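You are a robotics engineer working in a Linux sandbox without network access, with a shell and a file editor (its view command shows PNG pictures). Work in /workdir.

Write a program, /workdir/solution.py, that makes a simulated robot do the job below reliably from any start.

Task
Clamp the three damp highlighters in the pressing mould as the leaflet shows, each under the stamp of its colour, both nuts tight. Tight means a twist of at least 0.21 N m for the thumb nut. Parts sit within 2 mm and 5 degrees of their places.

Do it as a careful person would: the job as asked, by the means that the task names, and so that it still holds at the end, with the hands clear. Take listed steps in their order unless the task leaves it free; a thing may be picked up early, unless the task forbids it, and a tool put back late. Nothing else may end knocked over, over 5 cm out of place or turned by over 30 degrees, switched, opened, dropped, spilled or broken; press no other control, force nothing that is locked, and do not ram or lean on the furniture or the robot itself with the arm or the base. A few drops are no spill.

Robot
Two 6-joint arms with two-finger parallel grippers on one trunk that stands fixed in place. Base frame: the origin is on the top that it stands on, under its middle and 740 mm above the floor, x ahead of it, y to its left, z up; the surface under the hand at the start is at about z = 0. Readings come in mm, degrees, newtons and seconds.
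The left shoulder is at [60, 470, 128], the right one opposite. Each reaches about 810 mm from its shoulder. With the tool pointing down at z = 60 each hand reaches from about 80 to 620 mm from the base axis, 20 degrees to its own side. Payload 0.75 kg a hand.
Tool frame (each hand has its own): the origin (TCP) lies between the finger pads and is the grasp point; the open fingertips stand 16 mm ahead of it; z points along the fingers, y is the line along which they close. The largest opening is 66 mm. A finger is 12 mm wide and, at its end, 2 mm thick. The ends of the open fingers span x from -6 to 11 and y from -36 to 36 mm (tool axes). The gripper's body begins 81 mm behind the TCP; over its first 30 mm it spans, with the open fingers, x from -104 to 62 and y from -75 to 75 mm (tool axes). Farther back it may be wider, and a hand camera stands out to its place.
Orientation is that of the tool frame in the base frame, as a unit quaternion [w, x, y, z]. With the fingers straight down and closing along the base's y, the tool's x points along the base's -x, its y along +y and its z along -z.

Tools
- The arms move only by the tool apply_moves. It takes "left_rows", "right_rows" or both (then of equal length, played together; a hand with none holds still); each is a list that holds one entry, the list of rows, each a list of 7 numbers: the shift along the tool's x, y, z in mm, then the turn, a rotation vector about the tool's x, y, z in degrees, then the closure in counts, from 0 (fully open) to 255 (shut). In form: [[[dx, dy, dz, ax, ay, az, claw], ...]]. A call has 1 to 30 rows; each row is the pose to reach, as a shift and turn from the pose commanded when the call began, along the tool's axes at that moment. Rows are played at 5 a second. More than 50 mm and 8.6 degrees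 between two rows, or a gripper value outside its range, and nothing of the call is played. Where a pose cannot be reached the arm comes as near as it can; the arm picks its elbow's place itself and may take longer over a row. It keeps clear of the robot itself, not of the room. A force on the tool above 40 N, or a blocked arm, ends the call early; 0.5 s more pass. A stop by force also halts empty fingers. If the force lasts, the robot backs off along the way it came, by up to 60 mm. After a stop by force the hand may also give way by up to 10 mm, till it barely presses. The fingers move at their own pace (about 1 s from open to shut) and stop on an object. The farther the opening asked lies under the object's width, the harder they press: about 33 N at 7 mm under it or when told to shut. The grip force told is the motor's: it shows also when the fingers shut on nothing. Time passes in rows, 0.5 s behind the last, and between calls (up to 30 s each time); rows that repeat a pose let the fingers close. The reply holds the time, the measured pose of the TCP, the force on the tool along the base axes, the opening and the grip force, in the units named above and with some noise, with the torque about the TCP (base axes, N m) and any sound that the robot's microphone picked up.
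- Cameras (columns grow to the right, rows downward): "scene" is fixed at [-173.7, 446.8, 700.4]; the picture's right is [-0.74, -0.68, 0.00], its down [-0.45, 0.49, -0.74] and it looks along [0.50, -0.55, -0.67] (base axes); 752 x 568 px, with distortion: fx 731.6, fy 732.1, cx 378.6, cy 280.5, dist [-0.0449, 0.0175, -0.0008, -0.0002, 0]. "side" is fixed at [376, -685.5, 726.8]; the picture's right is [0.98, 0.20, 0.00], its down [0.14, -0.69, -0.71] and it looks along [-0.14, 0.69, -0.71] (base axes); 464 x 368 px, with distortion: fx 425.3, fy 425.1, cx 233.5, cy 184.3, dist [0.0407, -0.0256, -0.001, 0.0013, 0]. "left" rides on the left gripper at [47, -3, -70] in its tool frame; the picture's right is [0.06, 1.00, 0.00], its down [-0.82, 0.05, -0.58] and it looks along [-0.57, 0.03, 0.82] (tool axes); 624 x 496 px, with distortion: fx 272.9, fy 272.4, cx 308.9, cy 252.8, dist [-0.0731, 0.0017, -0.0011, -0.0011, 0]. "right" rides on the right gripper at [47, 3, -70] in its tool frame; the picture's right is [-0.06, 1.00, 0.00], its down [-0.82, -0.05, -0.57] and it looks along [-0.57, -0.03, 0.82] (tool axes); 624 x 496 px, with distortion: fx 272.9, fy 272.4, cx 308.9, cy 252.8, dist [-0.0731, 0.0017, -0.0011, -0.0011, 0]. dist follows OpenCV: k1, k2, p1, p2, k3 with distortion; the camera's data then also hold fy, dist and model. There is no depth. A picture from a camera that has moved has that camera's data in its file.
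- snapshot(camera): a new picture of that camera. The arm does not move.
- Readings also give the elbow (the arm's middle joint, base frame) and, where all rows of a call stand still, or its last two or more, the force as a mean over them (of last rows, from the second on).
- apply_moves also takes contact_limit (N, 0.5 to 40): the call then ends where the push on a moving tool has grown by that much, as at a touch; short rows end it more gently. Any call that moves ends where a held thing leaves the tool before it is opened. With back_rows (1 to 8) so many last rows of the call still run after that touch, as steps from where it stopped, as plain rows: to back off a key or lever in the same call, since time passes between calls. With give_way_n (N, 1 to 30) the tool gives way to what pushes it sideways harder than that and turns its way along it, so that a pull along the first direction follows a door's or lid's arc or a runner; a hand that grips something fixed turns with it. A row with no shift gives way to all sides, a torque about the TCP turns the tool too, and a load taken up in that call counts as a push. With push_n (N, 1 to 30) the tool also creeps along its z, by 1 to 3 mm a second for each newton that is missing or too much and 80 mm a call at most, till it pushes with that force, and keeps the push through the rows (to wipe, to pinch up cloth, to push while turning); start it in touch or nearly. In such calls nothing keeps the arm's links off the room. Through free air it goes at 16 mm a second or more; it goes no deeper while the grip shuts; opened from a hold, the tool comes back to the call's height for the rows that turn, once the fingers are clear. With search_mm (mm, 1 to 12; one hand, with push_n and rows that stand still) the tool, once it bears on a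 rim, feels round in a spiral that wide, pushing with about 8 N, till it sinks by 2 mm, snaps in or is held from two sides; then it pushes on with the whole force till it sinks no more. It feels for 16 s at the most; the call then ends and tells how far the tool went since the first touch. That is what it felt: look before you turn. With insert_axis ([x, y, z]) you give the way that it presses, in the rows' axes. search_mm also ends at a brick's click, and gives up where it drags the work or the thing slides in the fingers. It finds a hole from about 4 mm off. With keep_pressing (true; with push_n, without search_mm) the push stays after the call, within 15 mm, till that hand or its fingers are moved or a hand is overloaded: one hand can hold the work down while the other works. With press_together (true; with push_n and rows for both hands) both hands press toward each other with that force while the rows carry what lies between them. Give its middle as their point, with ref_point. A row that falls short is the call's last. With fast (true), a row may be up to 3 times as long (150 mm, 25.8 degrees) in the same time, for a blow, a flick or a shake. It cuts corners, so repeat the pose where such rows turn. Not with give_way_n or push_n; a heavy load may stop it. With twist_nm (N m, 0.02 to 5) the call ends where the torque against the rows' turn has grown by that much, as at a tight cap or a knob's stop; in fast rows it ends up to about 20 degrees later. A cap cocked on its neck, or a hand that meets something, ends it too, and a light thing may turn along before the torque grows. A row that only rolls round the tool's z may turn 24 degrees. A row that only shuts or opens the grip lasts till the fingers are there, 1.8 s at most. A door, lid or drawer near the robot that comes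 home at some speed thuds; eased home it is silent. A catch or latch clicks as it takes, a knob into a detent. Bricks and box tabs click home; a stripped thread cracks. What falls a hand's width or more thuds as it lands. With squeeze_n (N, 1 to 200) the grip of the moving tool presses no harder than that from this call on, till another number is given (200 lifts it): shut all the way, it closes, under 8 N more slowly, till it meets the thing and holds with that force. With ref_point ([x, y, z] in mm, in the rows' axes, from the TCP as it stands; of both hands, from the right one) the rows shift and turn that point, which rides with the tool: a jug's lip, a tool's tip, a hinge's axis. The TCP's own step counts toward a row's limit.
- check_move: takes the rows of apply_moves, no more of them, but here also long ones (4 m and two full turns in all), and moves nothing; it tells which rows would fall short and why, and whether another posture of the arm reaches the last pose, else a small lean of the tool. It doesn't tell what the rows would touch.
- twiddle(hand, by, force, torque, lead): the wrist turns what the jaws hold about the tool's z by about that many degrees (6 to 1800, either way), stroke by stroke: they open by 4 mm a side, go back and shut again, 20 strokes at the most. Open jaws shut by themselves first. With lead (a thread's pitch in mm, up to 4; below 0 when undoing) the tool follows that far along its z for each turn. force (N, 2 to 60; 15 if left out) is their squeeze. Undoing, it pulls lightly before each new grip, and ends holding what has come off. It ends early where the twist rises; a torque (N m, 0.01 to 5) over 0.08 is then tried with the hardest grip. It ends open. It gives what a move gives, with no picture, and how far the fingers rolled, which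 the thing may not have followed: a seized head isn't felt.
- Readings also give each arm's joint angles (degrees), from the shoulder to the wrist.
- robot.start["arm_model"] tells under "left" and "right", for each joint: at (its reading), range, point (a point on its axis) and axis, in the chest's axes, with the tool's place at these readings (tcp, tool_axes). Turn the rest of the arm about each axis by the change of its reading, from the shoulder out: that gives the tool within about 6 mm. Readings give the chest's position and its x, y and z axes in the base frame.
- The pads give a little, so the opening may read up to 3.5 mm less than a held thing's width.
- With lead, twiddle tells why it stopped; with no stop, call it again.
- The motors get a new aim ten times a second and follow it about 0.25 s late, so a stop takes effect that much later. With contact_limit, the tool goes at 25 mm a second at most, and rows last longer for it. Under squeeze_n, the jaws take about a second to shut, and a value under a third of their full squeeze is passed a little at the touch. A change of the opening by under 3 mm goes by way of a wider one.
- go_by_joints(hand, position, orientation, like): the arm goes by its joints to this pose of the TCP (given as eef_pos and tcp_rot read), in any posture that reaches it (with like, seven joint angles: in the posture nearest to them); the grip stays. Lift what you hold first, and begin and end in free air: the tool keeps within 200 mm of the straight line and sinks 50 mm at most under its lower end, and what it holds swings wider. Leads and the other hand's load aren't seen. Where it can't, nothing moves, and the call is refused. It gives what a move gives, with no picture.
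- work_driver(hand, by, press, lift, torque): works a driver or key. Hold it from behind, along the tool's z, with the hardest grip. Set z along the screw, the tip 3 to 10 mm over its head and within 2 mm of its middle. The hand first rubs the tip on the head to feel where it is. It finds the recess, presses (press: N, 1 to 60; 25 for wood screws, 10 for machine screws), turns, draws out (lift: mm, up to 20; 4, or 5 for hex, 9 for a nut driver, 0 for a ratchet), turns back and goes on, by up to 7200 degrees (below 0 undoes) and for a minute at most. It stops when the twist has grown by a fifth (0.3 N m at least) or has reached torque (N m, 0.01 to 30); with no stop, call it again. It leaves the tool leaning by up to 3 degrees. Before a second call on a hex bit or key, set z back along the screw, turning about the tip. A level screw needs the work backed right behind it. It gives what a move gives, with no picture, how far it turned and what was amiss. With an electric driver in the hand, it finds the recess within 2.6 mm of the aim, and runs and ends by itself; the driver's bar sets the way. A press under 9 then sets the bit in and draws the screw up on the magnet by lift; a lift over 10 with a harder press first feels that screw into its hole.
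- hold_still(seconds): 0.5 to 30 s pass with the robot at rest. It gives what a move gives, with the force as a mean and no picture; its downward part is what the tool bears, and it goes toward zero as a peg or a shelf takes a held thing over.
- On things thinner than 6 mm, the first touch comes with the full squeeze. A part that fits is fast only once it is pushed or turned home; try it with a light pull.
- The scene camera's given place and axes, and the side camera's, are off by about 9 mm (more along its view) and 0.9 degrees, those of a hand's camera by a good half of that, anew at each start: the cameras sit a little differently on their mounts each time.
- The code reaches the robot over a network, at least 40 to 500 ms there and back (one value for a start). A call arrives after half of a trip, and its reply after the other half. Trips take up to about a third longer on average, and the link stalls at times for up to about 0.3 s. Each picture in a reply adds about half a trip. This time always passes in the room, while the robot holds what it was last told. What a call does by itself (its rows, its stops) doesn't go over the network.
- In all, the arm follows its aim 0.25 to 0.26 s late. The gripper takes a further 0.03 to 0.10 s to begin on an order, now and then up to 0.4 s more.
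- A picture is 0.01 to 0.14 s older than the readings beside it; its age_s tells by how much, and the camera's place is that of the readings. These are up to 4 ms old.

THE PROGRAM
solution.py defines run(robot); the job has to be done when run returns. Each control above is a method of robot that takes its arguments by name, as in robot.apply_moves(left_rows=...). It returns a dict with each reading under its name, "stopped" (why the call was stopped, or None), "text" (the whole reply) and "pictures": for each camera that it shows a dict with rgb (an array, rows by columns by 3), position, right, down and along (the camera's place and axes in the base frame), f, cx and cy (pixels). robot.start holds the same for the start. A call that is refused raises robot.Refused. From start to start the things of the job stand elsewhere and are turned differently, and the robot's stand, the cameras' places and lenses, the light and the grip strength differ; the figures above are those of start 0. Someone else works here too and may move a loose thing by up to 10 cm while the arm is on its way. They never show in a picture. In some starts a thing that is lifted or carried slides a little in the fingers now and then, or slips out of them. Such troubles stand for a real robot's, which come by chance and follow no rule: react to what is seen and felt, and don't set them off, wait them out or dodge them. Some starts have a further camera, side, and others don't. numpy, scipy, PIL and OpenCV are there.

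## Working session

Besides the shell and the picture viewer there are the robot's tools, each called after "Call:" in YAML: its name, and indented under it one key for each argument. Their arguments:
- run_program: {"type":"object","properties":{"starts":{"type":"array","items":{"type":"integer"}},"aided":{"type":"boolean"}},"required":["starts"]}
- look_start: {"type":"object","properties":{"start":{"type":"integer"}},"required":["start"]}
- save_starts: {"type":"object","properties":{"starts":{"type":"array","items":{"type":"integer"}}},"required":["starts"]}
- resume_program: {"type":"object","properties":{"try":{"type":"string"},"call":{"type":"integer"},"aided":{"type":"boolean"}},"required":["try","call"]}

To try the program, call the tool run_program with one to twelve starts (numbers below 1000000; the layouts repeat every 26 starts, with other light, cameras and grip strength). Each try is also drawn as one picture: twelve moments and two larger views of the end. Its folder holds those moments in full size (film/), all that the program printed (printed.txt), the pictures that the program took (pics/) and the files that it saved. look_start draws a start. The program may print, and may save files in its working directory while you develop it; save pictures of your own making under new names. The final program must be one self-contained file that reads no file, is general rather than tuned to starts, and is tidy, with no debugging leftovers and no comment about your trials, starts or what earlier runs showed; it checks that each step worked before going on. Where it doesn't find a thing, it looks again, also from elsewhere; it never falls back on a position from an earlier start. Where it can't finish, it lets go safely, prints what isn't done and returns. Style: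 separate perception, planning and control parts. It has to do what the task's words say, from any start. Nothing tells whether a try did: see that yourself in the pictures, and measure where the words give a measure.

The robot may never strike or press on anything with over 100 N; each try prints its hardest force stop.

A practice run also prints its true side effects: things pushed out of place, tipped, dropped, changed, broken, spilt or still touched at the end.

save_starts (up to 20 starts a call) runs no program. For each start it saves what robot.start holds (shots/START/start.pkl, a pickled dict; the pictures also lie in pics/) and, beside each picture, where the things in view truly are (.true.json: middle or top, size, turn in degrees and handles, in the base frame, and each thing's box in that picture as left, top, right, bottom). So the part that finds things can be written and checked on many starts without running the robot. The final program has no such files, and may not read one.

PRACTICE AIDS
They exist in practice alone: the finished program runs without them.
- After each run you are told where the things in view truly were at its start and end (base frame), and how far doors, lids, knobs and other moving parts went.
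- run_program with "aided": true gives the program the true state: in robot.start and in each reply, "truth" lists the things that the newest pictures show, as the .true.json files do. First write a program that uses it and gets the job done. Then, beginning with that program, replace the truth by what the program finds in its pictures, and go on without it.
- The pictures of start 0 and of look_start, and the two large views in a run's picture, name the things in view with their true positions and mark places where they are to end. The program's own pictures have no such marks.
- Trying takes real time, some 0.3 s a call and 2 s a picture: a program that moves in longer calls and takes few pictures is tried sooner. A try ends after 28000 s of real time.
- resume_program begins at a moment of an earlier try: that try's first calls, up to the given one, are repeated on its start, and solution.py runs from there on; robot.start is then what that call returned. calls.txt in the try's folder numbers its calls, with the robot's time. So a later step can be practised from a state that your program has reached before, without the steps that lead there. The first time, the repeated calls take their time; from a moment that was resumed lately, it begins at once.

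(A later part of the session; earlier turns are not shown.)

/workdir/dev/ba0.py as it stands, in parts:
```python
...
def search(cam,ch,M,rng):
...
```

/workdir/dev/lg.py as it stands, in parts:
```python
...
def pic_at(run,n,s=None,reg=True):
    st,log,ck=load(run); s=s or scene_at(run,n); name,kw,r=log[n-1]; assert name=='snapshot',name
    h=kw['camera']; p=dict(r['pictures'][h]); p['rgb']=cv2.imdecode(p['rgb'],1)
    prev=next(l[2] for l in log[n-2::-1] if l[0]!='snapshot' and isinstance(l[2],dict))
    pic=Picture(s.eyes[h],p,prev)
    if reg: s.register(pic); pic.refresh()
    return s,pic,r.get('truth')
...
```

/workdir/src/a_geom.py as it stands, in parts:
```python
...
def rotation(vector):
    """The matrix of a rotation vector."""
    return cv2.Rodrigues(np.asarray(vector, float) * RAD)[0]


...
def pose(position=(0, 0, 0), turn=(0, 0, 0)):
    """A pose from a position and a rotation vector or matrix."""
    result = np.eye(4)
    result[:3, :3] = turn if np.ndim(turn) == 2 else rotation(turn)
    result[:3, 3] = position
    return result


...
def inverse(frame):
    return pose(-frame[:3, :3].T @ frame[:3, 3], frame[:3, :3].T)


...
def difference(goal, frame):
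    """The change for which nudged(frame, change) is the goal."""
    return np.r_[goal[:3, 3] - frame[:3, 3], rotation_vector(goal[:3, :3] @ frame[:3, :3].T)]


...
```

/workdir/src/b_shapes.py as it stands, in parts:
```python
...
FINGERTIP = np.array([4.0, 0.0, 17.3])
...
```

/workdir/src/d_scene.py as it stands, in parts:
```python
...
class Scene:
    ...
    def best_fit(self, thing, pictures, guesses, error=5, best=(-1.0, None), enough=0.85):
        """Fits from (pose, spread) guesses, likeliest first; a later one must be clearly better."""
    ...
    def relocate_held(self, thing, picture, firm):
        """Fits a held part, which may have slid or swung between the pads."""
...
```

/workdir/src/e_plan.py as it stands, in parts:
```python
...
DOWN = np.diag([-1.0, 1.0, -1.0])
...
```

```bash
cd /workdir; sed -n 98,290p src/c_vision.py
```

```text
    def refresh(self):
        """Takes over the newest estimates."""
        tool, self.arm_jacobian = self.eye.error.corrected(self.read, self.joints)
        self.true_tool = nudged(tool, difference(self.slack.pose, np.eye(4)))
        self.camera = self.true_tool @ self.eye.mount.pose

    def tool(self):
        return self.true_tool

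    def project(self, points):
        """The pixels of points in the base frame, and which of them lie in the picture."""
        local = (points - self.camera[:3, 3]) @ self.camera[:3, :3]
        depth = np.maximum(local[..., 2], 1e-3)
        x, y = local[..., 0] / depth, local[..., 1] / depth
        square = np.minimum(x * x + y * y, 4.0)
        k1, k2, p1, p2, k3 = self.distortion
        gain = 1 + square * (k1 + square * (k2 + square * k3))
        pixels = np.stack([x * gain + 2 * p1 * x * y + p2 * (square + 2 * x * x),
                           y * gain + 2 * p2 * x * y + p1 * (square + 2 * y * y)], -1)
        pixels = pixels * self.focal + self.centre
        limit = np.array(self.rgb.shape[1::-1]) - 4
        return pixels, (square < 3.2) & (pixels > 3).all(-1) & (pixels < limit).all(-1)

    def colours(self, pixels):
        """The colours at a 2D array of pixels, as multiples of the board's grey."""
        sampled = cv2.remap(self.rgb, np.float32(pixels), None, cv2.INTER_LINEAR,
                            borderMode=cv2.BORDER_REPLICATE)
        return sampled / np.float32(self.eye.grey)

    def behind_fingers(self, points, margin):
        """Which points lie within so many pixels of a finger's outline, or inside it."""
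        def flat(local):
            return local[..., :2] / np.maximum(local[..., 2:], 1e-3) * self.focal

        seen, result = flat(transform(inverse(self.camera), points)), False
        for side in (-1, 1):
            corners = FINGER_HULL * (1, side, 1) + (0, side * self.opening / 2, 0)
            corners = flat(transform(inverse(self.eye.mount.pose), corners))
            hull = cv2.convexHull(np.float32(corners))[:, 0]
            normals = unit(np.roll(hull, -1, 0) - hull)[:, ::-1] * (1, -1)
            result = result | (seen @ normals.T < (hull * normals).sum(1) + margin).all(-1)
        return result

    def hidden(self, points, thing, others):
        """Which points of a thing have a finger, another thing or itself in front of them."""
        result = self.behind_fingers(points, 3.0)
        for other in others + [thing]:
            margin = -1.2 if other is thing else 1.5
            to_local = inverse(other.place(self))
            eye, local = transform(to_local, self.camera[:3, 3]), transform(to_local, points)
            for area, low, high in other.shape.solids:
                below = np.flatnonzero((local[:, 2] < high - 1) & ~result)
                if len(below) and eye[2] > high:
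                    start = np.maximum(local[below, 2:], low)
                    levels = start + (high - start) * np.linspace(0, 1, 2 + int(high - low) // 5)
                    share = (levels - local[below, 2:]) / (eye[2] - local[below, 2:])
                    passed = local[below, None] + share[..., None] * (eye - local[below, None])
                    result[below] = area.distance(passed).min(1) < margin
        return result


@dataclass
class Sighting:
    """A thing's edge points in one picture, and how far each lies from the edge that was seen."""
    picture: Picture
    thing: Thing
    points: np.ndarray
    gradients: np.ndarray
    errors: np.ndarray
    telling: np.ndarray

    def jacobians(self):
        """How the errors change with each of the estimates."""
        def about(frame):
            return np.c_[self.gradients, np.cross(self.points - frame[:3, 3], self.gradients) * RAD]

        picture, tool = self.picture, self.picture.tool()
        tool_axes = np.kron(np.eye(2), tool[:3, :3])
        result = {picture.eye.mount: -about(picture.camera) @ tool_axes}
        if self.thing.holder:
            result[self.thing] = about(self.thing.place(picture)) @ tool_axes
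        else:
            result[self.thing] = about(self.thing.pose)
            result[picture.slack] = -about(tool)
            result[picture.eye.error] = -about(tool) @ picture.arm_jacobian
        return result


def edge_offsets(picture, pixels, normals, material, reach):
    """How far along each normal the edge is seen; infinite where there is none."""
    coarse = reach > FINE
    step = max(0.4, reach / 25)
    offsets = step * np.arange(-int(reach / step) - 8, int(reach / step) + 9)
    line = pixels[:, None] + offsets[:, None] * normals[:, None]
    across = (normals[:, ::-1] * (0.8, -0.8))[:, None]
    colours = picture.colours(np.concatenate([line - across, line, line + across]))
    colours = colours.reshape(3, len(pixels), -1, 3).mean(0)
    blur = max(0.9 / step, 2.0)

    def slope(values, order=1):
        return ndimage.gaussian_filter1d(values, blur, axis=1, order=order) / step ** order

    if coarse:
        strength = -slope(material.likeness(colours))
    elif material.profile == "any colour":
        strength = np.linalg.norm(slope(colours * material.contrast), axis=-1)
    elif material.profile == "line":
        strength = 2 * np.abs(slope(colours @ np.array(material.contrast), 2))
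    else:
        strength = -slope(colours @ np.array(material.contrast))
        strength = np.abs(strength) if material.profile == "any step" else strength
    before, middle, after = strength[:, :-2], strength[:, 1:-1], strength[:, 2:]
    peaks = (middle > before) & (middle >= after) & (np.abs(offsets[1:-1]) <= reach)
    peaks &= middle > (0.13 / (blur * step) if coarse else 0.025)
    best = (peaks * middle * np.exp(-(offsets[1:-1] / reach) ** 2)).argmax(1)
    rows = np.arange(len(best)), best
    bend = np.minimum(before[rows] - 2 * middle[rows] + after[rows], -1e-9)
    found = offsets[best + 1] + step * (before[rows] - after[rows]) / (2 * bend)
    return np.where(peaks[rows], found, np.inf)


def sight(picture, thing, others, reach):
    """Looks for a thing's edges within so many pixels of where its pose puts them."""
    place, eye = thing.place(picture), picture.camera[:3, 3]
    edges = [edge for edge in thing.shape.edges
             if (edge.material.likeness if reach > FINE else edge.material.contrast)]
    points = transform(place, np.vstack([edge.points for edge in edges]))
    tangents = np.vstack([edge.tangents for edge in edges]) @ place[:3, :3].T
    outward = np.vstack([edge.outward for edge in edges]) @ place[:3, :3].T
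    owner = np.repeat(np.arange(len(edges)), [len(edge.points) for edge in edges])
    sides = np.array([edge.side for edge in edges])[owner]
    facing = (unit(eye - points) * outward).sum(1)
    pixels, shown = picture.project(points)
    shown &= np.where(sides == "far", facing < 0, np.where(sides == "near", facing > 0, True))
    if thing not in picture.fingers:
        shown[shown] = ~picture.hidden(points[shown], thing, others)
    points, tangents, outward, owner, pixels = (
        array[shown] for array in (points, tangents, outward, owner, pixels))
    sideways = unit(np.cross(tangents, points - eye))
    sideways *= np.sign((sideways * outward).sum(1))[:, None]
    normals = unit(picture.project(points + 0.1 * tangents)[0] - pixels)[:, ::-1] * (1, -1)
    scale = ((picture.project(points + 0.1 * sideways)[0] - pixels) * normals).sum(1) / 0.1
    normals *= np.sign(scale)[:, None]
    offsets = np.full(len(points), np.inf)
    for material in {edge.material for edge in edges}:
        chosen = np.array([edge.material is material for edge in edges])[owner]
        if chosen.any():
            offsets[chosen] = edge_offsets(picture, pixels[chosen], normals[chosen],
                                           material, reach)
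    telling = np.array([edge.material.tells(not thing.holder) for edge in edges])[owner]
    return Sighting(picture, thing, points, sideways * np.abs(scale)[:, None], -offsets, telling)


class Estimate:
    """A Gaussian belief about some unknowns, which sightings improve."""

    def __init__(self, unknowns):
        self.unknowns = list(unknowns)
        self.covariance = np.diag(np.concatenate([item.spread for item in unknowns]) ** 2)

    def columns(self, passing=()):
        unknowns = self.unknowns + list(passing)
        ends = np.cumsum([len(item.spread) for item in unknowns])
        return {item: slice(end - len(item.spread), end) for item, end in zip(unknowns, ends)}

    def loosen(self, unknown, spread):
        span = self.columns()[unknown]
        self.covariance[span, span] += np.diag(np.square(spread))

    def fit(self, look, reaches, passing=()):
        """Fits to look(reach) at shrinking reaches; passing unknowns are forgotten afterwards.

        Returns by how many standard deviations the result departs from the belief before."""
        columns, kept = self.columns(passing), len(self.covariance)
        prior = np.linalg.inv(block_diag(self.covariance, *[np.diag(item.spread ** 2)
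                                                            for item in passing]))
        total, information = np.zeros(len(prior)), prior
        for reach in reaches:
            rows, errors = [np.zeros((0, len(prior)))], [np.zeros(0)]
            for sighting in look(reach):
                seen = np.isfinite(sighting.errors)
                rows.append(np.zeros((seen.sum(), len(prior))))
                errors.append(sighting.errors[seen])
                for item, jacobian in sighting.jacobians().items():
                    if item in columns:
                        rows[-1][:, columns[item]] = jacobian[seen]
            rows, errors, step = np.vstack(rows), np.concatenate(errors), np.zeros(len(prior))
            for scale in np.maximum(reach * np.array([0.8, 0.5, 0.3, 0.2, 0.15]), 0.45):
                weights = (1 + ((errors + rows @ step) / scale) ** 2 / 2) ** -2 / (1.5 * scale) ** 2
                information = prior + rows.T @ (rows * weights[:, None])
                step = -np.linalg.solve(information, prior @ total + rows.T @ (weights * errors))
            total += step
```

```bash
cd /workdir; cat dev/lg.py; echo ------; cat dev/sub.py; echo ------; cat dev/sum.py; echo -----; cat dev/tr.sh; ls runs/*/log.pkl; ls -t dev | head -8; sed -n 290,300p src/c_vision.py; grep -n "def support" -A10 src/c_vision.py
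```

```text
exec(open('/workdir/dev/lib.py').read())
_C={}
def load(run):
    if run not in _C:
        _C.clear(); st,log=pickle.load(open(f'/workdir/runs/{run}/log.pkl','rb')); _C[run]=st,log,pickle.load(open(f'/workdir/runs/{run}/ck.pkl','rb'))
    return _C[run]
def rgb_of(run,n):
    r=load(run)[1][n-1][2]; h,p=list(r['pictures'].items())[0]; return cv2.imdecode(p['rgb'],1)
def scene_at(run,n):
    st,log,ck=load(run); d=max([c for c in ck.values() if c['n']<=n] or [ck[0]],key=lambda c:c['n']); s=Scene(st)
    for t in [s.board,s.mould,s.leaflet]+s.parts: t.pose=None if d['things'][t.name] is None else d['things'][t.name].copy()
    s.estimate.covariance=d['cov'].copy()
    for h,e in s.eyes.items(): e.error.values,e.mount.pose,e.grey=[x.copy() for x in d['eyes'][h]]
    return s
def pic_at(run,n,s=None,reg=True):
    st,log,ck=load(run); s=s or scene_at(run,n); name,kw,r=log[n-1]; assert name=='snapshot',name
    h=kw['camera']; p=dict(r['pictures'][h]); p['rgb']=cv2.imdecode(p['rgb'],1)
    prev=next(l[2] for l in log[n-2::-1] if l[0]!='snapshot' and isinstance(l[2],dict))
    pic=Picture(s.eyes[h],p,prev)
    if reg: s.register(pic); pic.refresh()
    return s,pic,r.get('truth')
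def crop(im,c,r,sc):
    x,y=int(c[0]),int(c[1]); im=cv2.copyMakeBorder(im,r,r,r,r,cv2.BORDER_CONSTANT); return cv2.resize(im[y:y+2*r,x:x+2*r],None,fx=sc,fy=sc,interpolation=cv2.INTER_CUBIC)
def label(im,t):
    im=np.ascontiguousarray(im); cv2.putText(im,str(t),(4,14),0,0.5,(255,255,0),1,cv2.LINE_AA); return im
------
def sub(path, *pairs):
    path='/workdir/'+path; s=open(path).read()
    for a,b in pairs:
        assert s.count(a)==1,(path,a,s.count(a))
        s=s.replace(a,b)
    open(path,'w').write(s)
def span(path,a,b,new):
    path='/workdir/'+path; s=open(path).read(); assert s.count(a)==1,(a,s.count(a)); i=s.index(a); j=s.index(b,i+1) if b else len(s)
    open(path,'w').write(s[:i]+new+s[j:])
------
import pickle,sys,numpy as np,re,glob
for d in sorted(glob.glob(f'/workdir/runs/{sys.argv[1]}_start*')):
    st,log=pickle.load(open(d+'/log.pkl','rb')); F=[]
    for n,(name,kw,r) in enumerate(log,1):
        if isinstance(r,dict) and 'right_contact_force' in r:
            F.append((max(np.linalg.norm(r[h+'_contact_force']) for h in('left','right')),n))
    tr=open(d+'/trace.txt').read().split('\n')
    ev=[re.sub(r' +',' ',re.sub(r'^\[(\d+) \d+s\]',r'\1',l))[:70] for l in tr if re.search('SETBACK|UNSETT|SEATED.*False|FIND MOULD|REFUSED',l)]
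    print(d[-3:],'F',[(round(f),n) for f,n in sorted(F)[-3:]],' | '.join(ev))
-----
#!/bin/bash
# tr.sh run from to [grep-pattern] : compact trace
awk -v a=$2 -v b=$3 '{n=substr($1,2)+0} n>=a && n<=b' /workdir/runs/$1/trace.txt | grep -E "${4:-.}" | sed -E 's/ +/ /g; s/^\[([0-9]+) [0-9]+s\]/\1/; s/\[ /[/g; s/ \]/]/g; s/np.float64//g; s/est-true/e-t/; s/guide |clamp |first |second //' | cut -c1-${W:-150}
runs/006_start3/log.pkl
runs/008_start0/log.pkl
runs/008_start2/log.pkl
runs/009_start0/log.pkl
runs/009_start2/log.pkl
runs/009_start3/log.pkl
runs/009_start4/log.pkl
runs/009_start5/log.pkl
runs/009_start7/log.pkl
runs/010_start4/log.pkl
runs/015_start7/log.pkl
runs/016_start5/log.pkl
runs/017_start5/log.pkl
runs/018_start9/log.pkl
runs/019_start107/log.pkl
runs/019_start110/log.pkl
runs/020_start107/log.pkl
runs/020_start109/log.pkl
runs/020_start111/log.pkl
runs/020_start115/log.pkl
runs/020_start116/log.pkl
runs/020_start118/log.pkl
runs/021_start116/log.pkl
runs/021_start118/log.pkl
runs/021_start122/log.pkl
runs/021_start126/log.pkl
runs/022_start130/log.pkl
runs/022_start132/log.pkl
runs/022_start134/log.pkl
runs/022_start140/log.pkl
meas.py
final_024.py
src_old_0
sum.py
dry2.py
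r4.py
cm.py
th.py
            total += step
            for item, span in columns.items():
                item.adjust(step[span])
        self.covariance = np.linalg.inv(information)[:kept, :kept]
        return float(np.sqrt(total @ prior @ total))


def support(sightings):
    """The share of the telling edge points that lie on a seen edge, and their number."""
    errors = np.concatenate([sighting.errors[sighting.telling] for sighting in sightings])
    return float((np.abs(errors) < 1.2).sum() / max(len(errors), 1)), len(errors)
297:def support(sightings):
298-    """The share of the telling edge points that lie on a seen edge, and their number."""
299-    errors = np.concatenate([sighting.errors[sighting.telling] for sighting in sightings])
300-    return float((np.abs(errors) < 1.2).sum() / max(len(errors), 1)), len(errors)
301-
302-
303-class Plan:
304-    """What some pictures show of a window on the table, drawn as seen from above."""
305-
306-    def __init__(self, pictures, window, ground, cell):
307-        xs, ys = np.arange(window[0], window[1], cell), np.arange(window[2], window[3], cell)
```

```bash
cd /workdir; cat > dev/s1.py <<'EOF'
exec(open('/workdir/dev/lg.py').read())
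import re,glob,sys
KIND=sys.argv[1]
def old(s,t,pic): return s.relocate_held(t,pic,True)
def variant(sw,enough2):
    def f(s,thing,picture):
        held,pad=thing.pose,pose(FINGERTIP-(0,0,4))
        def g(a,d,w,sp): return (pad@pose((a,0,d),(0,w,0))@inverse(pad)@held,(4,0.5,4,0.3 if sp<8 else 1.5,sp,1.5))
        G=[(held,(1.5,0.5,0.4,0.15,0.15,0.3))]+[g(a,d,0,sw) for a,d in((0,4),(0,10),(-7,2),(7,2),(0,16))]
        sh=s.best_fit(thing,[picture],G,enough=0.72)
        return s.best_fit(thing,[picture],[g(0,d,w,8) for d,w in((2,-12),(2,12),(4,-28),(4,28))],best=(sh,thing.pose),enough=enough2)
    return f
ALG={'old':old,'sw0.5':variant(0.5,0.55),'sw1.5':variant(1.5,0.55)}
R={}
for f in sorted(glob.glob('runs/02[012]_*/log.pkl')):
    run=f.split('/')[1]
    for l in open(f'runs/{run}/trace.txt'):
        m=re.search(r'\[(\d+) .*held (\w+) %s (\S+) \[(.*?)\] yaw (\S+) tilt \[(.*?)\] w (\S+)'%KIND,l)
        if not m: continue
        n=int(m[1]); p=np.array(m[4].split(),float); tl=np.array(m[6].split(),float)
        if run=='022_start130' and m[2]=='bronze' and n>=214: continue
        try: s,pic,_=pic_at(run,n,reg=False)
        except Exception as e: continue
        t=s.stamps[m[2]] if KIND=='stamp' else s.nuts[m[2]=='second']
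        ref=inverse(pose(turn=DOWN))@pose(p,rotation((-tl[1],tl[0],0))@rotation((0,0,float(m[5]))))
        t.holder=pic.eye.hand
        for d in (0,2,3.5,5,7):
            for k,a in ALG.items():
                t.pose=pose((0,0,-d))@ref; sh=a(s,t,pic); e=difference(t.pose,ref)
                R.setdefault((k,d),[]).append((sh,e[0],e[2],e[4]))
for (k,d),v in sorted(R.items()):
    v=np.array(v); print(k,d,len(v),'min share %.2f'%v[:,0].min(),'|x|>1:',(abs(v[:,1])>1).sum(),'|z|>2.5:',(abs(v[:,2])>2.5).sum(),'|tilt|>4:',(abs(v[:,3])>4).sum(),'mean',v[:,1:].mean(0).round(2),'sd',v[:,1:].std(0).round(2))
EOF
(time timeout 550 python3 dev/s1.py stamp) > /tmp/s_stamp.txt 2>&1 & (time timeout 550 python3 dev/s1.py nut) > /tmp/s_nut.txt 2>&1; wait; cat /tmp/s_stamp.txt /tmp/s_nut.txt
```

```text
old 0 150 min share 0.83 |x|>1: 0 |z|>2.5: 0 |tilt|>4: 0 mean [ 0.01 -0.01  0.  ] sd [0.05 0.08 0.01]
old 2 150 min share 0.73 |x|>1: 16 |z|>2.5: 11 |tilt|>4: 26 mean [0.28 0.28 1.58] sd [0.49 1.22 3.51]
old 3.5 150 min share 0.73 |x|>1: 13 |z|>2.5: 11 |tilt|>4: 19 mean [ 0.13 -0.12  0.45] sd [0.5  1.22 3.24]
old 5 150 min share 0.75 |x|>1: 6 |z|>2.5: 7 |tilt|>4: 19 mean [-0.01 -0.41 -0.58] sd [0.46 1.18 3.07]
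old 7 150 min share 0.72 |x|>1: 6 |z|>2.5: 21 |tilt|>4: 49 mean [-0.15 -1.25 -2.4 ] sd [0.59 1.47 2.94]
sw0.5 0 150 min share 0.83 |x|>1: 0 |z|>2.5: 0 |tilt|>4: 0 mean [ 0.01 -0.01  0.  ] sd [0.05 0.08 0.01]
sw0.5 2 150 min share 0.73 |x|>1: 4 |z|>2.5: 0 |tilt|>4: 0 mean [ 0.04 -0.09  0.  ] sd [0.3  0.51 0.04]
sw0.5 3.5 150 min share 0.73 |x|>1: 5 |z|>2.5: 6 |tilt|>4: 0 mean [ 0.04 -0.13 -0.  ] sd [0.26 0.68 0.04]
sw0.5 5 150 min share 0.75 |x|>1: 2 |z|>2.5: 2 |tilt|>4: 0 mean [ 0.02 -0.08 -0.01] sd [0.25 0.59 0.05]
sw0.5 7 150 min share 0.72 |x|>1: 4 |z|>2.5: 4 |tilt|>4: 0 mean [ 0.07 -0.21 -0.02] sd [0.44 1.14 0.05]
sw1.5 0 150 min share 0.83 |x|>1: 0 |z|>2.5: 0 |tilt|>4: 0 mean [ 0.01 -0.01  0.  ] sd [0.05 0.08 0.01]
sw1.5 2 150 min share 0.73 |x|>1: 2 |z|>2.5: 0 |tilt|>4: 0 mean [ 0.05 -0.09  0.05] sd [0.3  0.53 0.34]
sw1.5 3.5 150 min share 0.73 |x|>1: 5 |z|>2.5: 6 |tilt|>4: 0 mean [ 0.04 -0.15 -0.02] sd [0.27 0.69 0.36]
sw1.5 5 150 min share 0.75 |x|>1: 2 |z|>2.5: 2 |tilt|>4: 0 mean [ 0.02 -0.11 -0.07] sd [0.25 0.6  0.38]
sw1.5 7 150 min share 0.72 |x|>1: 4 |z|>2.5: 4 |tilt|>4: 0 mean [ 0.06 -0.28 -0.16] sd [0.44 1.13 0.4 ]

real	1m1.300s
user	1m0.883s
sys	0m0.228s
old 0 124 min share 0.69 |x|>1: 0 |z|>2.5: 0 |tilt|>4: 0 mean [ 0.02 -0.03 -0.02] sd [0.07 0.09 0.01]
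old 2 124 min share 0.71 |x|>1: 51 |z|>2.5: 0 |tilt|>4: 0 mean [ 0.97 -1.37  0.04] sd [0.15 0.18 0.02]
old 3.5 124 min share 0.71 |x|>1: 80 |z|>2.5: 73 |tilt|>4: 0 mean [ 1.04 -1.56 -0.31] sd [1.28 1.65 0.57]
old 5 124 min share 0.73 |x|>1: 12 |z|>2.5: 2 |tilt|>4: 0 mean [-0.3   0.19 -0.73] sd [0.61 0.73 0.6 ]
old 7 124 min share 0.73 |x|>1: 8 |z|>2.5: 0 |tilt|>4: 0 mean [-0.28  0.2  -0.66] sd [0.4  0.39 0.58]
sw0.5 0 124 min share 0.69 |x|>1: 0 |z|>2.5: 0 |tilt|>4: 0 mean [ 0.02 -0.03 -0.02] sd [0.07 0.09 0.01]
sw0.5 2 124 min share 0.58 |x|>1: 51 |z|>2.5: 0 |tilt|>4: 0 mean [ 0.98 -1.38  0.04] sd [0.12 0.13 0.01]
sw0.5 3.5 124 min share 0.69 |x|>1: 73 |z|>2.5: 73 |tilt|>4: 0 mean [ 1.19 -1.69 -0.04] sd [1.08 1.48 0.1 ]
sw0.5 5 124 min share 0.69 |x|>1: 2 |z|>2.5: 2 |tilt|>4: 0 mean [ 0.02 -0.07 -0.15] sd [0.45 0.62 0.09]
sw0.5 7 124 min share 0.67 |x|>1: 0 |z|>2.5: 0 |tilt|>4: 0 mean [ 0.01 -0.04 -0.14] sd [0.16 0.22 0.09]
sw1.5 0 124 min share 0.69 |x|>1: 0 |z|>2.5: 0 |tilt|>4: 0 mean [ 0.02 -0.03 -0.02] sd [0.07 0.09 0.01]
sw1.5 2 124 min share 0.58 |x|>1: 51 |z|>2.5: 0 |tilt|>4: 0 mean [ 0.98 -1.38  0.04] sd [0.12 0.13 0.01]
sw1.5 3.5 124 min share 0.69 |x|>1: 73 |z|>2.5: 73 |tilt|>4: 0 mean [ 1.12 -1.64 -0.17] sd [1.16 1.56 0.33]
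sw1.5 5 124 min share 0.69 |x|>1: 3 |z|>2.5: 2 |tilt|>4: 0 mean [-0.15  0.07 -0.49] sd [0.51 0.66 0.33]
sw1.5 7 124 min share 0.65 |x|>1: 0 |z|>2.5: 0 |tilt|>4: 0 mean [-0.14  0.07 -0.43] sd [0.23 0.26 0.3 ]

real	0m44.656s
user	0m43.819s
sys	0m0.359s
```

```bash
cd /workdir; python3 - <<'EOF'
s=open('dev/s1.py').read()
i=s.index('def variant'); j=s.index('R={}')
s=s[:i]+'''def variant(sw,enough1,enough2,z0=0.4):
    def f(s,thing,picture):
        held,pad=thing.pose,pose(FINGERTIP-(0,0,4))
        def g(a,d,w,sp): return (pad@pose((a,0,d),(0,w,0))@inverse(pad)@held,(4,0.5,4,1.5,sp,1.5))
        G=[(held,(1.5,0.5,z0,0.15,0.15,0.3))]+[g(a,d,0,sw) for a,d in((0,4),(0,10),(-7,2),(7,2),(0,16))]
        sh=s.best_fit(thing,[picture],G,enough=enough1)
        return s.best_fit(thing,[picture],[g(0,d,w,8) for d,w in((2,-12),(2,12),(4,-28),(4,28))],best=(sh,thing.pose),enough=enough2)
    return f
ALG={'old':old,'A':variant(2,0.85,0.65),'B':variant(2,0.85,0.65,1.0)}
'''+s[j:]
s=s.replace("for d in (0,2,3.5,5,7):","for d in ((0,0),(2,0),(3.5,0),(5,0),(5,7),(5,-7),(4,15),(4,-15)):").replace("t.pose=pose((0,0,-d))@ref;","P=pose(FINGERTIP-(0,0,4)); t.pose=P@pose((0,0,-d[0]),(0,d[1],0))@inverse(P)@ref;")
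s=s.replace("sorted(R.items())","sorted(R.items(),key=lambda kv:(kv[0][1],kv[0][0]))")
open('dev/s2.py','w').write(s)
EOF
(time timeout 550 python3 dev/s2.py stamp) > /tmp/s_stamp.txt 2>&1 & (time timeout 550 python3 dev/s2.py nut) > /tmp/s_nut.txt 2>&1; wait; cat /tmp/s_stamp.txt /tmp/s_nut.txt
```

```text
A (0, 0) 150 min share 0.83 |x|>1: 0 |z|>2.5: 0 |tilt|>4: 0 mean [ 0.01 -0.01  0.  ] sd [0.05 0.08 0.01]
B (0, 0) 150 min share 0.80 |x|>1: 0 |z|>2.5: 0 |tilt|>4: 0 mean [ 0.   -0.01 -0.  ] sd [0.09 0.16 0.  ]
old (0, 0) 150 min share 0.83 |x|>1: 0 |z|>2.5: 0 |tilt|>4: 0 mean [ 0.01 -0.01  0.  ] sd [0.05 0.08 0.01]
A (2, 0) 150 min share 0.80 |x|>1: 1 |z|>2.5: 0 |tilt|>4: 0 mean [ 0.03 -0.05  0.04] sd [0.24 0.42 0.52]
B (2, 0) 150 min share 0.80 |x|>1: 0 |z|>2.5: 0 |tilt|>4: 0 mean [ 0.12 -0.23 -0.01] sd [0.11 0.2  0.09]
old (2, 0) 150 min share 0.73 |x|>1: 16 |z|>2.5: 11 |tilt|>4: 26 mean [0.28 0.28 1.58] sd [0.49 1.22 3.51]
A (3.5, 0) 150 min share 0.80 |x|>1: 0 |z|>2.5: 0 |tilt|>4: 0 mean [-0.01 -0.03 -0.05] sd [0.15 0.28 0.57]
B (3.5, 0) 150 min share 0.77 |x|>1: 0 |z|>2.5: 0 |tilt|>4: 0 mean [ 0.12 -0.3  -0.11] sd [0.22 0.36 0.34]
old (3.5, 0) 150 min share 0.73 |x|>1: 13 |z|>2.5: 11 |tilt|>4: 19 mean [ 0.13 -0.12  0.45] sd [0.5  1.22 3.24]
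A (4, -15) 150 min share 0.67 |x|>1: 60 |z|>2.5: 140 |tilt|>4: 143 mean [ -1.02  -5.95 -12.93] sd [0.95 1.94 3.28]
B (4, -15) 150 min share 0.65 |x|>1: 60 |z|>2.5: 142 |tilt|>4: 144 mean [ -1.01  -6.07 -13.09] sd [0.91 1.92 3.44]
old (4, -15) 150 min share 0.74 |x|>1: 24 |z|>2.5: 103 |tilt|>4: 137 mean [-0.85 -3.24 -8.18] sd [0.63 1.36 3.64]
A (4, 15) 150 min share 0.67 |x|>1: 148 |z|>2.5: 77 |tilt|>4: 148 mean [ 2.66  2.3  13.94] sd [0.52 1.23 1.74]
B (4, 15) 150 min share 0.67 |x|>1: 146 |z|>2.5: 78 |tilt|>4: 147 mean [ 2.62  2.32 13.88] sd [0.6  1.22 2.02]
old (4, 15) 150 min share 0.72 |x|>1: 109 |z|>2.5: 60 |tilt|>4: 117 mean [1.72 1.86 9.66] sd [0.87 1.28 4.59]
A (5, -7) 150 min share 0.79 |x|>1: 21 |z|>2.5: 72 |tilt|>4: 149 mean [-0.65 -2.59 -6.43] sd [0.36 1.03 0.78]
B (5, -7) 150 min share 0.79 |x|>1: 17 |z|>2.5: 128 |tilt|>4: 150 mean [-0.61 -2.98 -6.99] sd [0.3  0.76 0.22]
old (5, -7) 150 min share 0.74 |x|>1: 3 |z|>2.5: 52 |tilt|>4: 100 mean [-0.36 -2.12 -4.57] sd [0.37 1.67 2.83]
A (5, 0) 150 min share 0.80 |x|>1: 0 |z|>2.5: 0 |tilt|>4: 0 mean [-0.02 -0.08 -0.16] sd [0.15 0.29 0.6 ]
B (5, 0) 150 min share 0.80 |x|>1: 1 |z|>2.5: 1 |tilt|>4: 0 mean [-0.01 -0.1  -0.16] sd [0.2  0.44 0.6 ]
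old (5, 0) 150 min share 0.75 |x|>1: 6 |z|>2.5: 7 |tilt|>4: 19 mean [-0.01 -0.41 -0.58] sd [0.46 1.18 3.07]
A (5, 7) 150 min share 0.74 |x|>1: 64 |z|>2.5: 22 |tilt|>4: 150 mean [1.01 1.54 6.25] sd [0.22 0.78 1.09]
B (5, 7) 150 min share 0.74 |x|>1: 64 |z|>2.5: 22 |tilt|>4: 150 mean [1.01 1.54 6.25] sd [0.22 0.78 1.09]
old (5, 7) 150 min share 0.74 |x|>1: 37 |z|>2.5: 20 |tilt|>4: 49 mean [0.59 0.69 3.47] sd [0.72 1.33 4.18]

real	2m21.588s
user	2m19.814s
sys	0m0.356s
A (0, 0) 124 min share 0.69 |x|>1: 0 |z|>2.5: 0 |tilt|>4: 0 mean [ 0.02 -0.03 -0.02] sd [0.07 0.09 0.01]
B (0, 0) 124 min share 0.69 |x|>1: 0 |z|>2.5: 0 |tilt|>4: 0 mean [ 0.03 -0.04 -0.02] sd [0.12 0.16 0.01]
old (0, 0) 124 min share 0.69 |x|>1: 0 |z|>2.5: 0 |tilt|>4: 0 mean [ 0.02 -0.03 -0.02] sd [0.07 0.09 0.01]
A (2, 0) 124 min share 0.73 |x|>1: 49 |z|>2.5: 0 |tilt|>4: 0 mean [ 0.94 -1.33  0.02] sd [0.27 0.32 0.15]
B (2, 0) 124 min share 0.63 |x|>1: 0 |z|>2.5: 0 |tilt|>4: 0 mean [ 0.33 -0.45  0.  ] sd [0.18 0.23 0.01]
old (2, 0) 124 min share 0.71 |x|>1: 51 |z|>2.5: 0 |tilt|>4: 0 mean [ 0.97 -1.37  0.04] sd [0.15 0.18 0.02]
A (3.5, 0) 124 min share 0.73 |x|>1: 41 |z|>2.5: 36 |tilt|>4: 0 mean [ 0.37 -0.65 -0.41] sd [1.12 1.47 0.47]
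B (3.5, 0) 124 min share 0.62 |x|>1: 7 |z|>2.5: 0 |tilt|>4: 0 mean [ 0.61 -0.86  0.01] sd [0.25 0.33 0.1 ]
old (3.5, 0) 124 min share 0.71 |x|>1: 80 |z|>2.5: 73 |tilt|>4: 0 mean [ 1.04 -1.56 -0.31] sd [1.28 1.65 0.57]
A (4, -15) 124 min share 0.65 |x|>1: 85 |z|>2.5: 61 |tilt|>4: 84 mean [-4.25  2.14 -9.31] sd [2.77 1.5  5.98]
B (4, -15) 124 min share 0.65 |x|>1: 85 |z|>2.5: 61 |tilt|>4: 84 mean [-4.25  2.14 -9.31] sd [2.77 1.5  5.98]
old (4, -15) 124 min share 0.71 |x|>1: 28 |z|>2.5: 2 |tilt|>4: 2 mean [-0.65  0.53 -1.17] sd [0.62 0.59 0.84]
A (4, 15) 124 min share 0.65 |x|>1: 39 |z|>2.5: 31 |tilt|>4: 31 mean [ 1.49 -1.2   2.59] sd [3.15 2.53 5.68]
B (4, 15) 124 min share 0.65 |x|>1: 37 |z|>2.5: 29 |tilt|>4: 29 mean [ 1.35 -1.09  2.38] sd [3.04 2.43 5.54]
old (4, 15) 124 min share 0.73 |x|>1: 6 |z|>2.5: 0 |tilt|>4: 0 mean [-0.15  0.1  -0.34] sd [0.41 0.44 0.59]
A (5, -7) 124 min share 0.71 |x|>1: 75 |z|>2.5: 1 |tilt|>4: 8 mean [-1.23  0.96 -2.28] sd [0.65 0.6  0.91]
B (5, -7) 124 min share 0.71 |x|>1: 75 |z|>2.5: 1 |tilt|>4: 8 mean [-1.23  0.96 -2.28] sd [0.65 0.6  0.91]
old (5, -7) 124 min share 0.63 |x|>1: 16 |z|>2.5: 0 |tilt|>4: 0 mean [-0.45  0.35 -0.9 ] sd [0.45 0.43 0.64]
A (5, 0) 124 min share 0.71 |x|>1: 5 |z|>2.5: 0 |tilt|>4: 0 mean [-0.27  0.2  -0.59] sd [0.32 0.34 0.42]
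B (5, 0) 124 min share 0.71 |x|>1: 72 |z|>2.5: 2 |tilt|>4: 0 mean [ 0.89 -1.29 -0.07] sd [0.6  0.78 0.29]
old (5, 0) 124 min share 0.73 |x|>1: 12 |z|>2.5: 2 |tilt|>4: 0 mean [-0.3   0.19 -0.73] sd [0.61 0.73 0.6 ]
A (5, 7) 124 min share 0.66 |x|>1: 70 |z|>2.5: 31 |tilt|>4: 28 mean [ 1.86 -1.64  3.04] sd [1.64 1.64 2.2 ]
B (5, 7) 124 min share 0.66 |x|>1: 69 |z|>2.5: 20 |tilt|>4: 15 mean [ 1.49 -1.26  2.53] sd [1.26 1.22 1.77]
old (5, 7) 124 min share 0.71 |x|>1: 91 |z|>2.5: 85 |tilt|>4: 85 mean [ 3.14 -2.87  4.52] sd [2.42 2.19 3.64]

real	2m25.894s
user	2m25.055s
sys	0m0.252s
```

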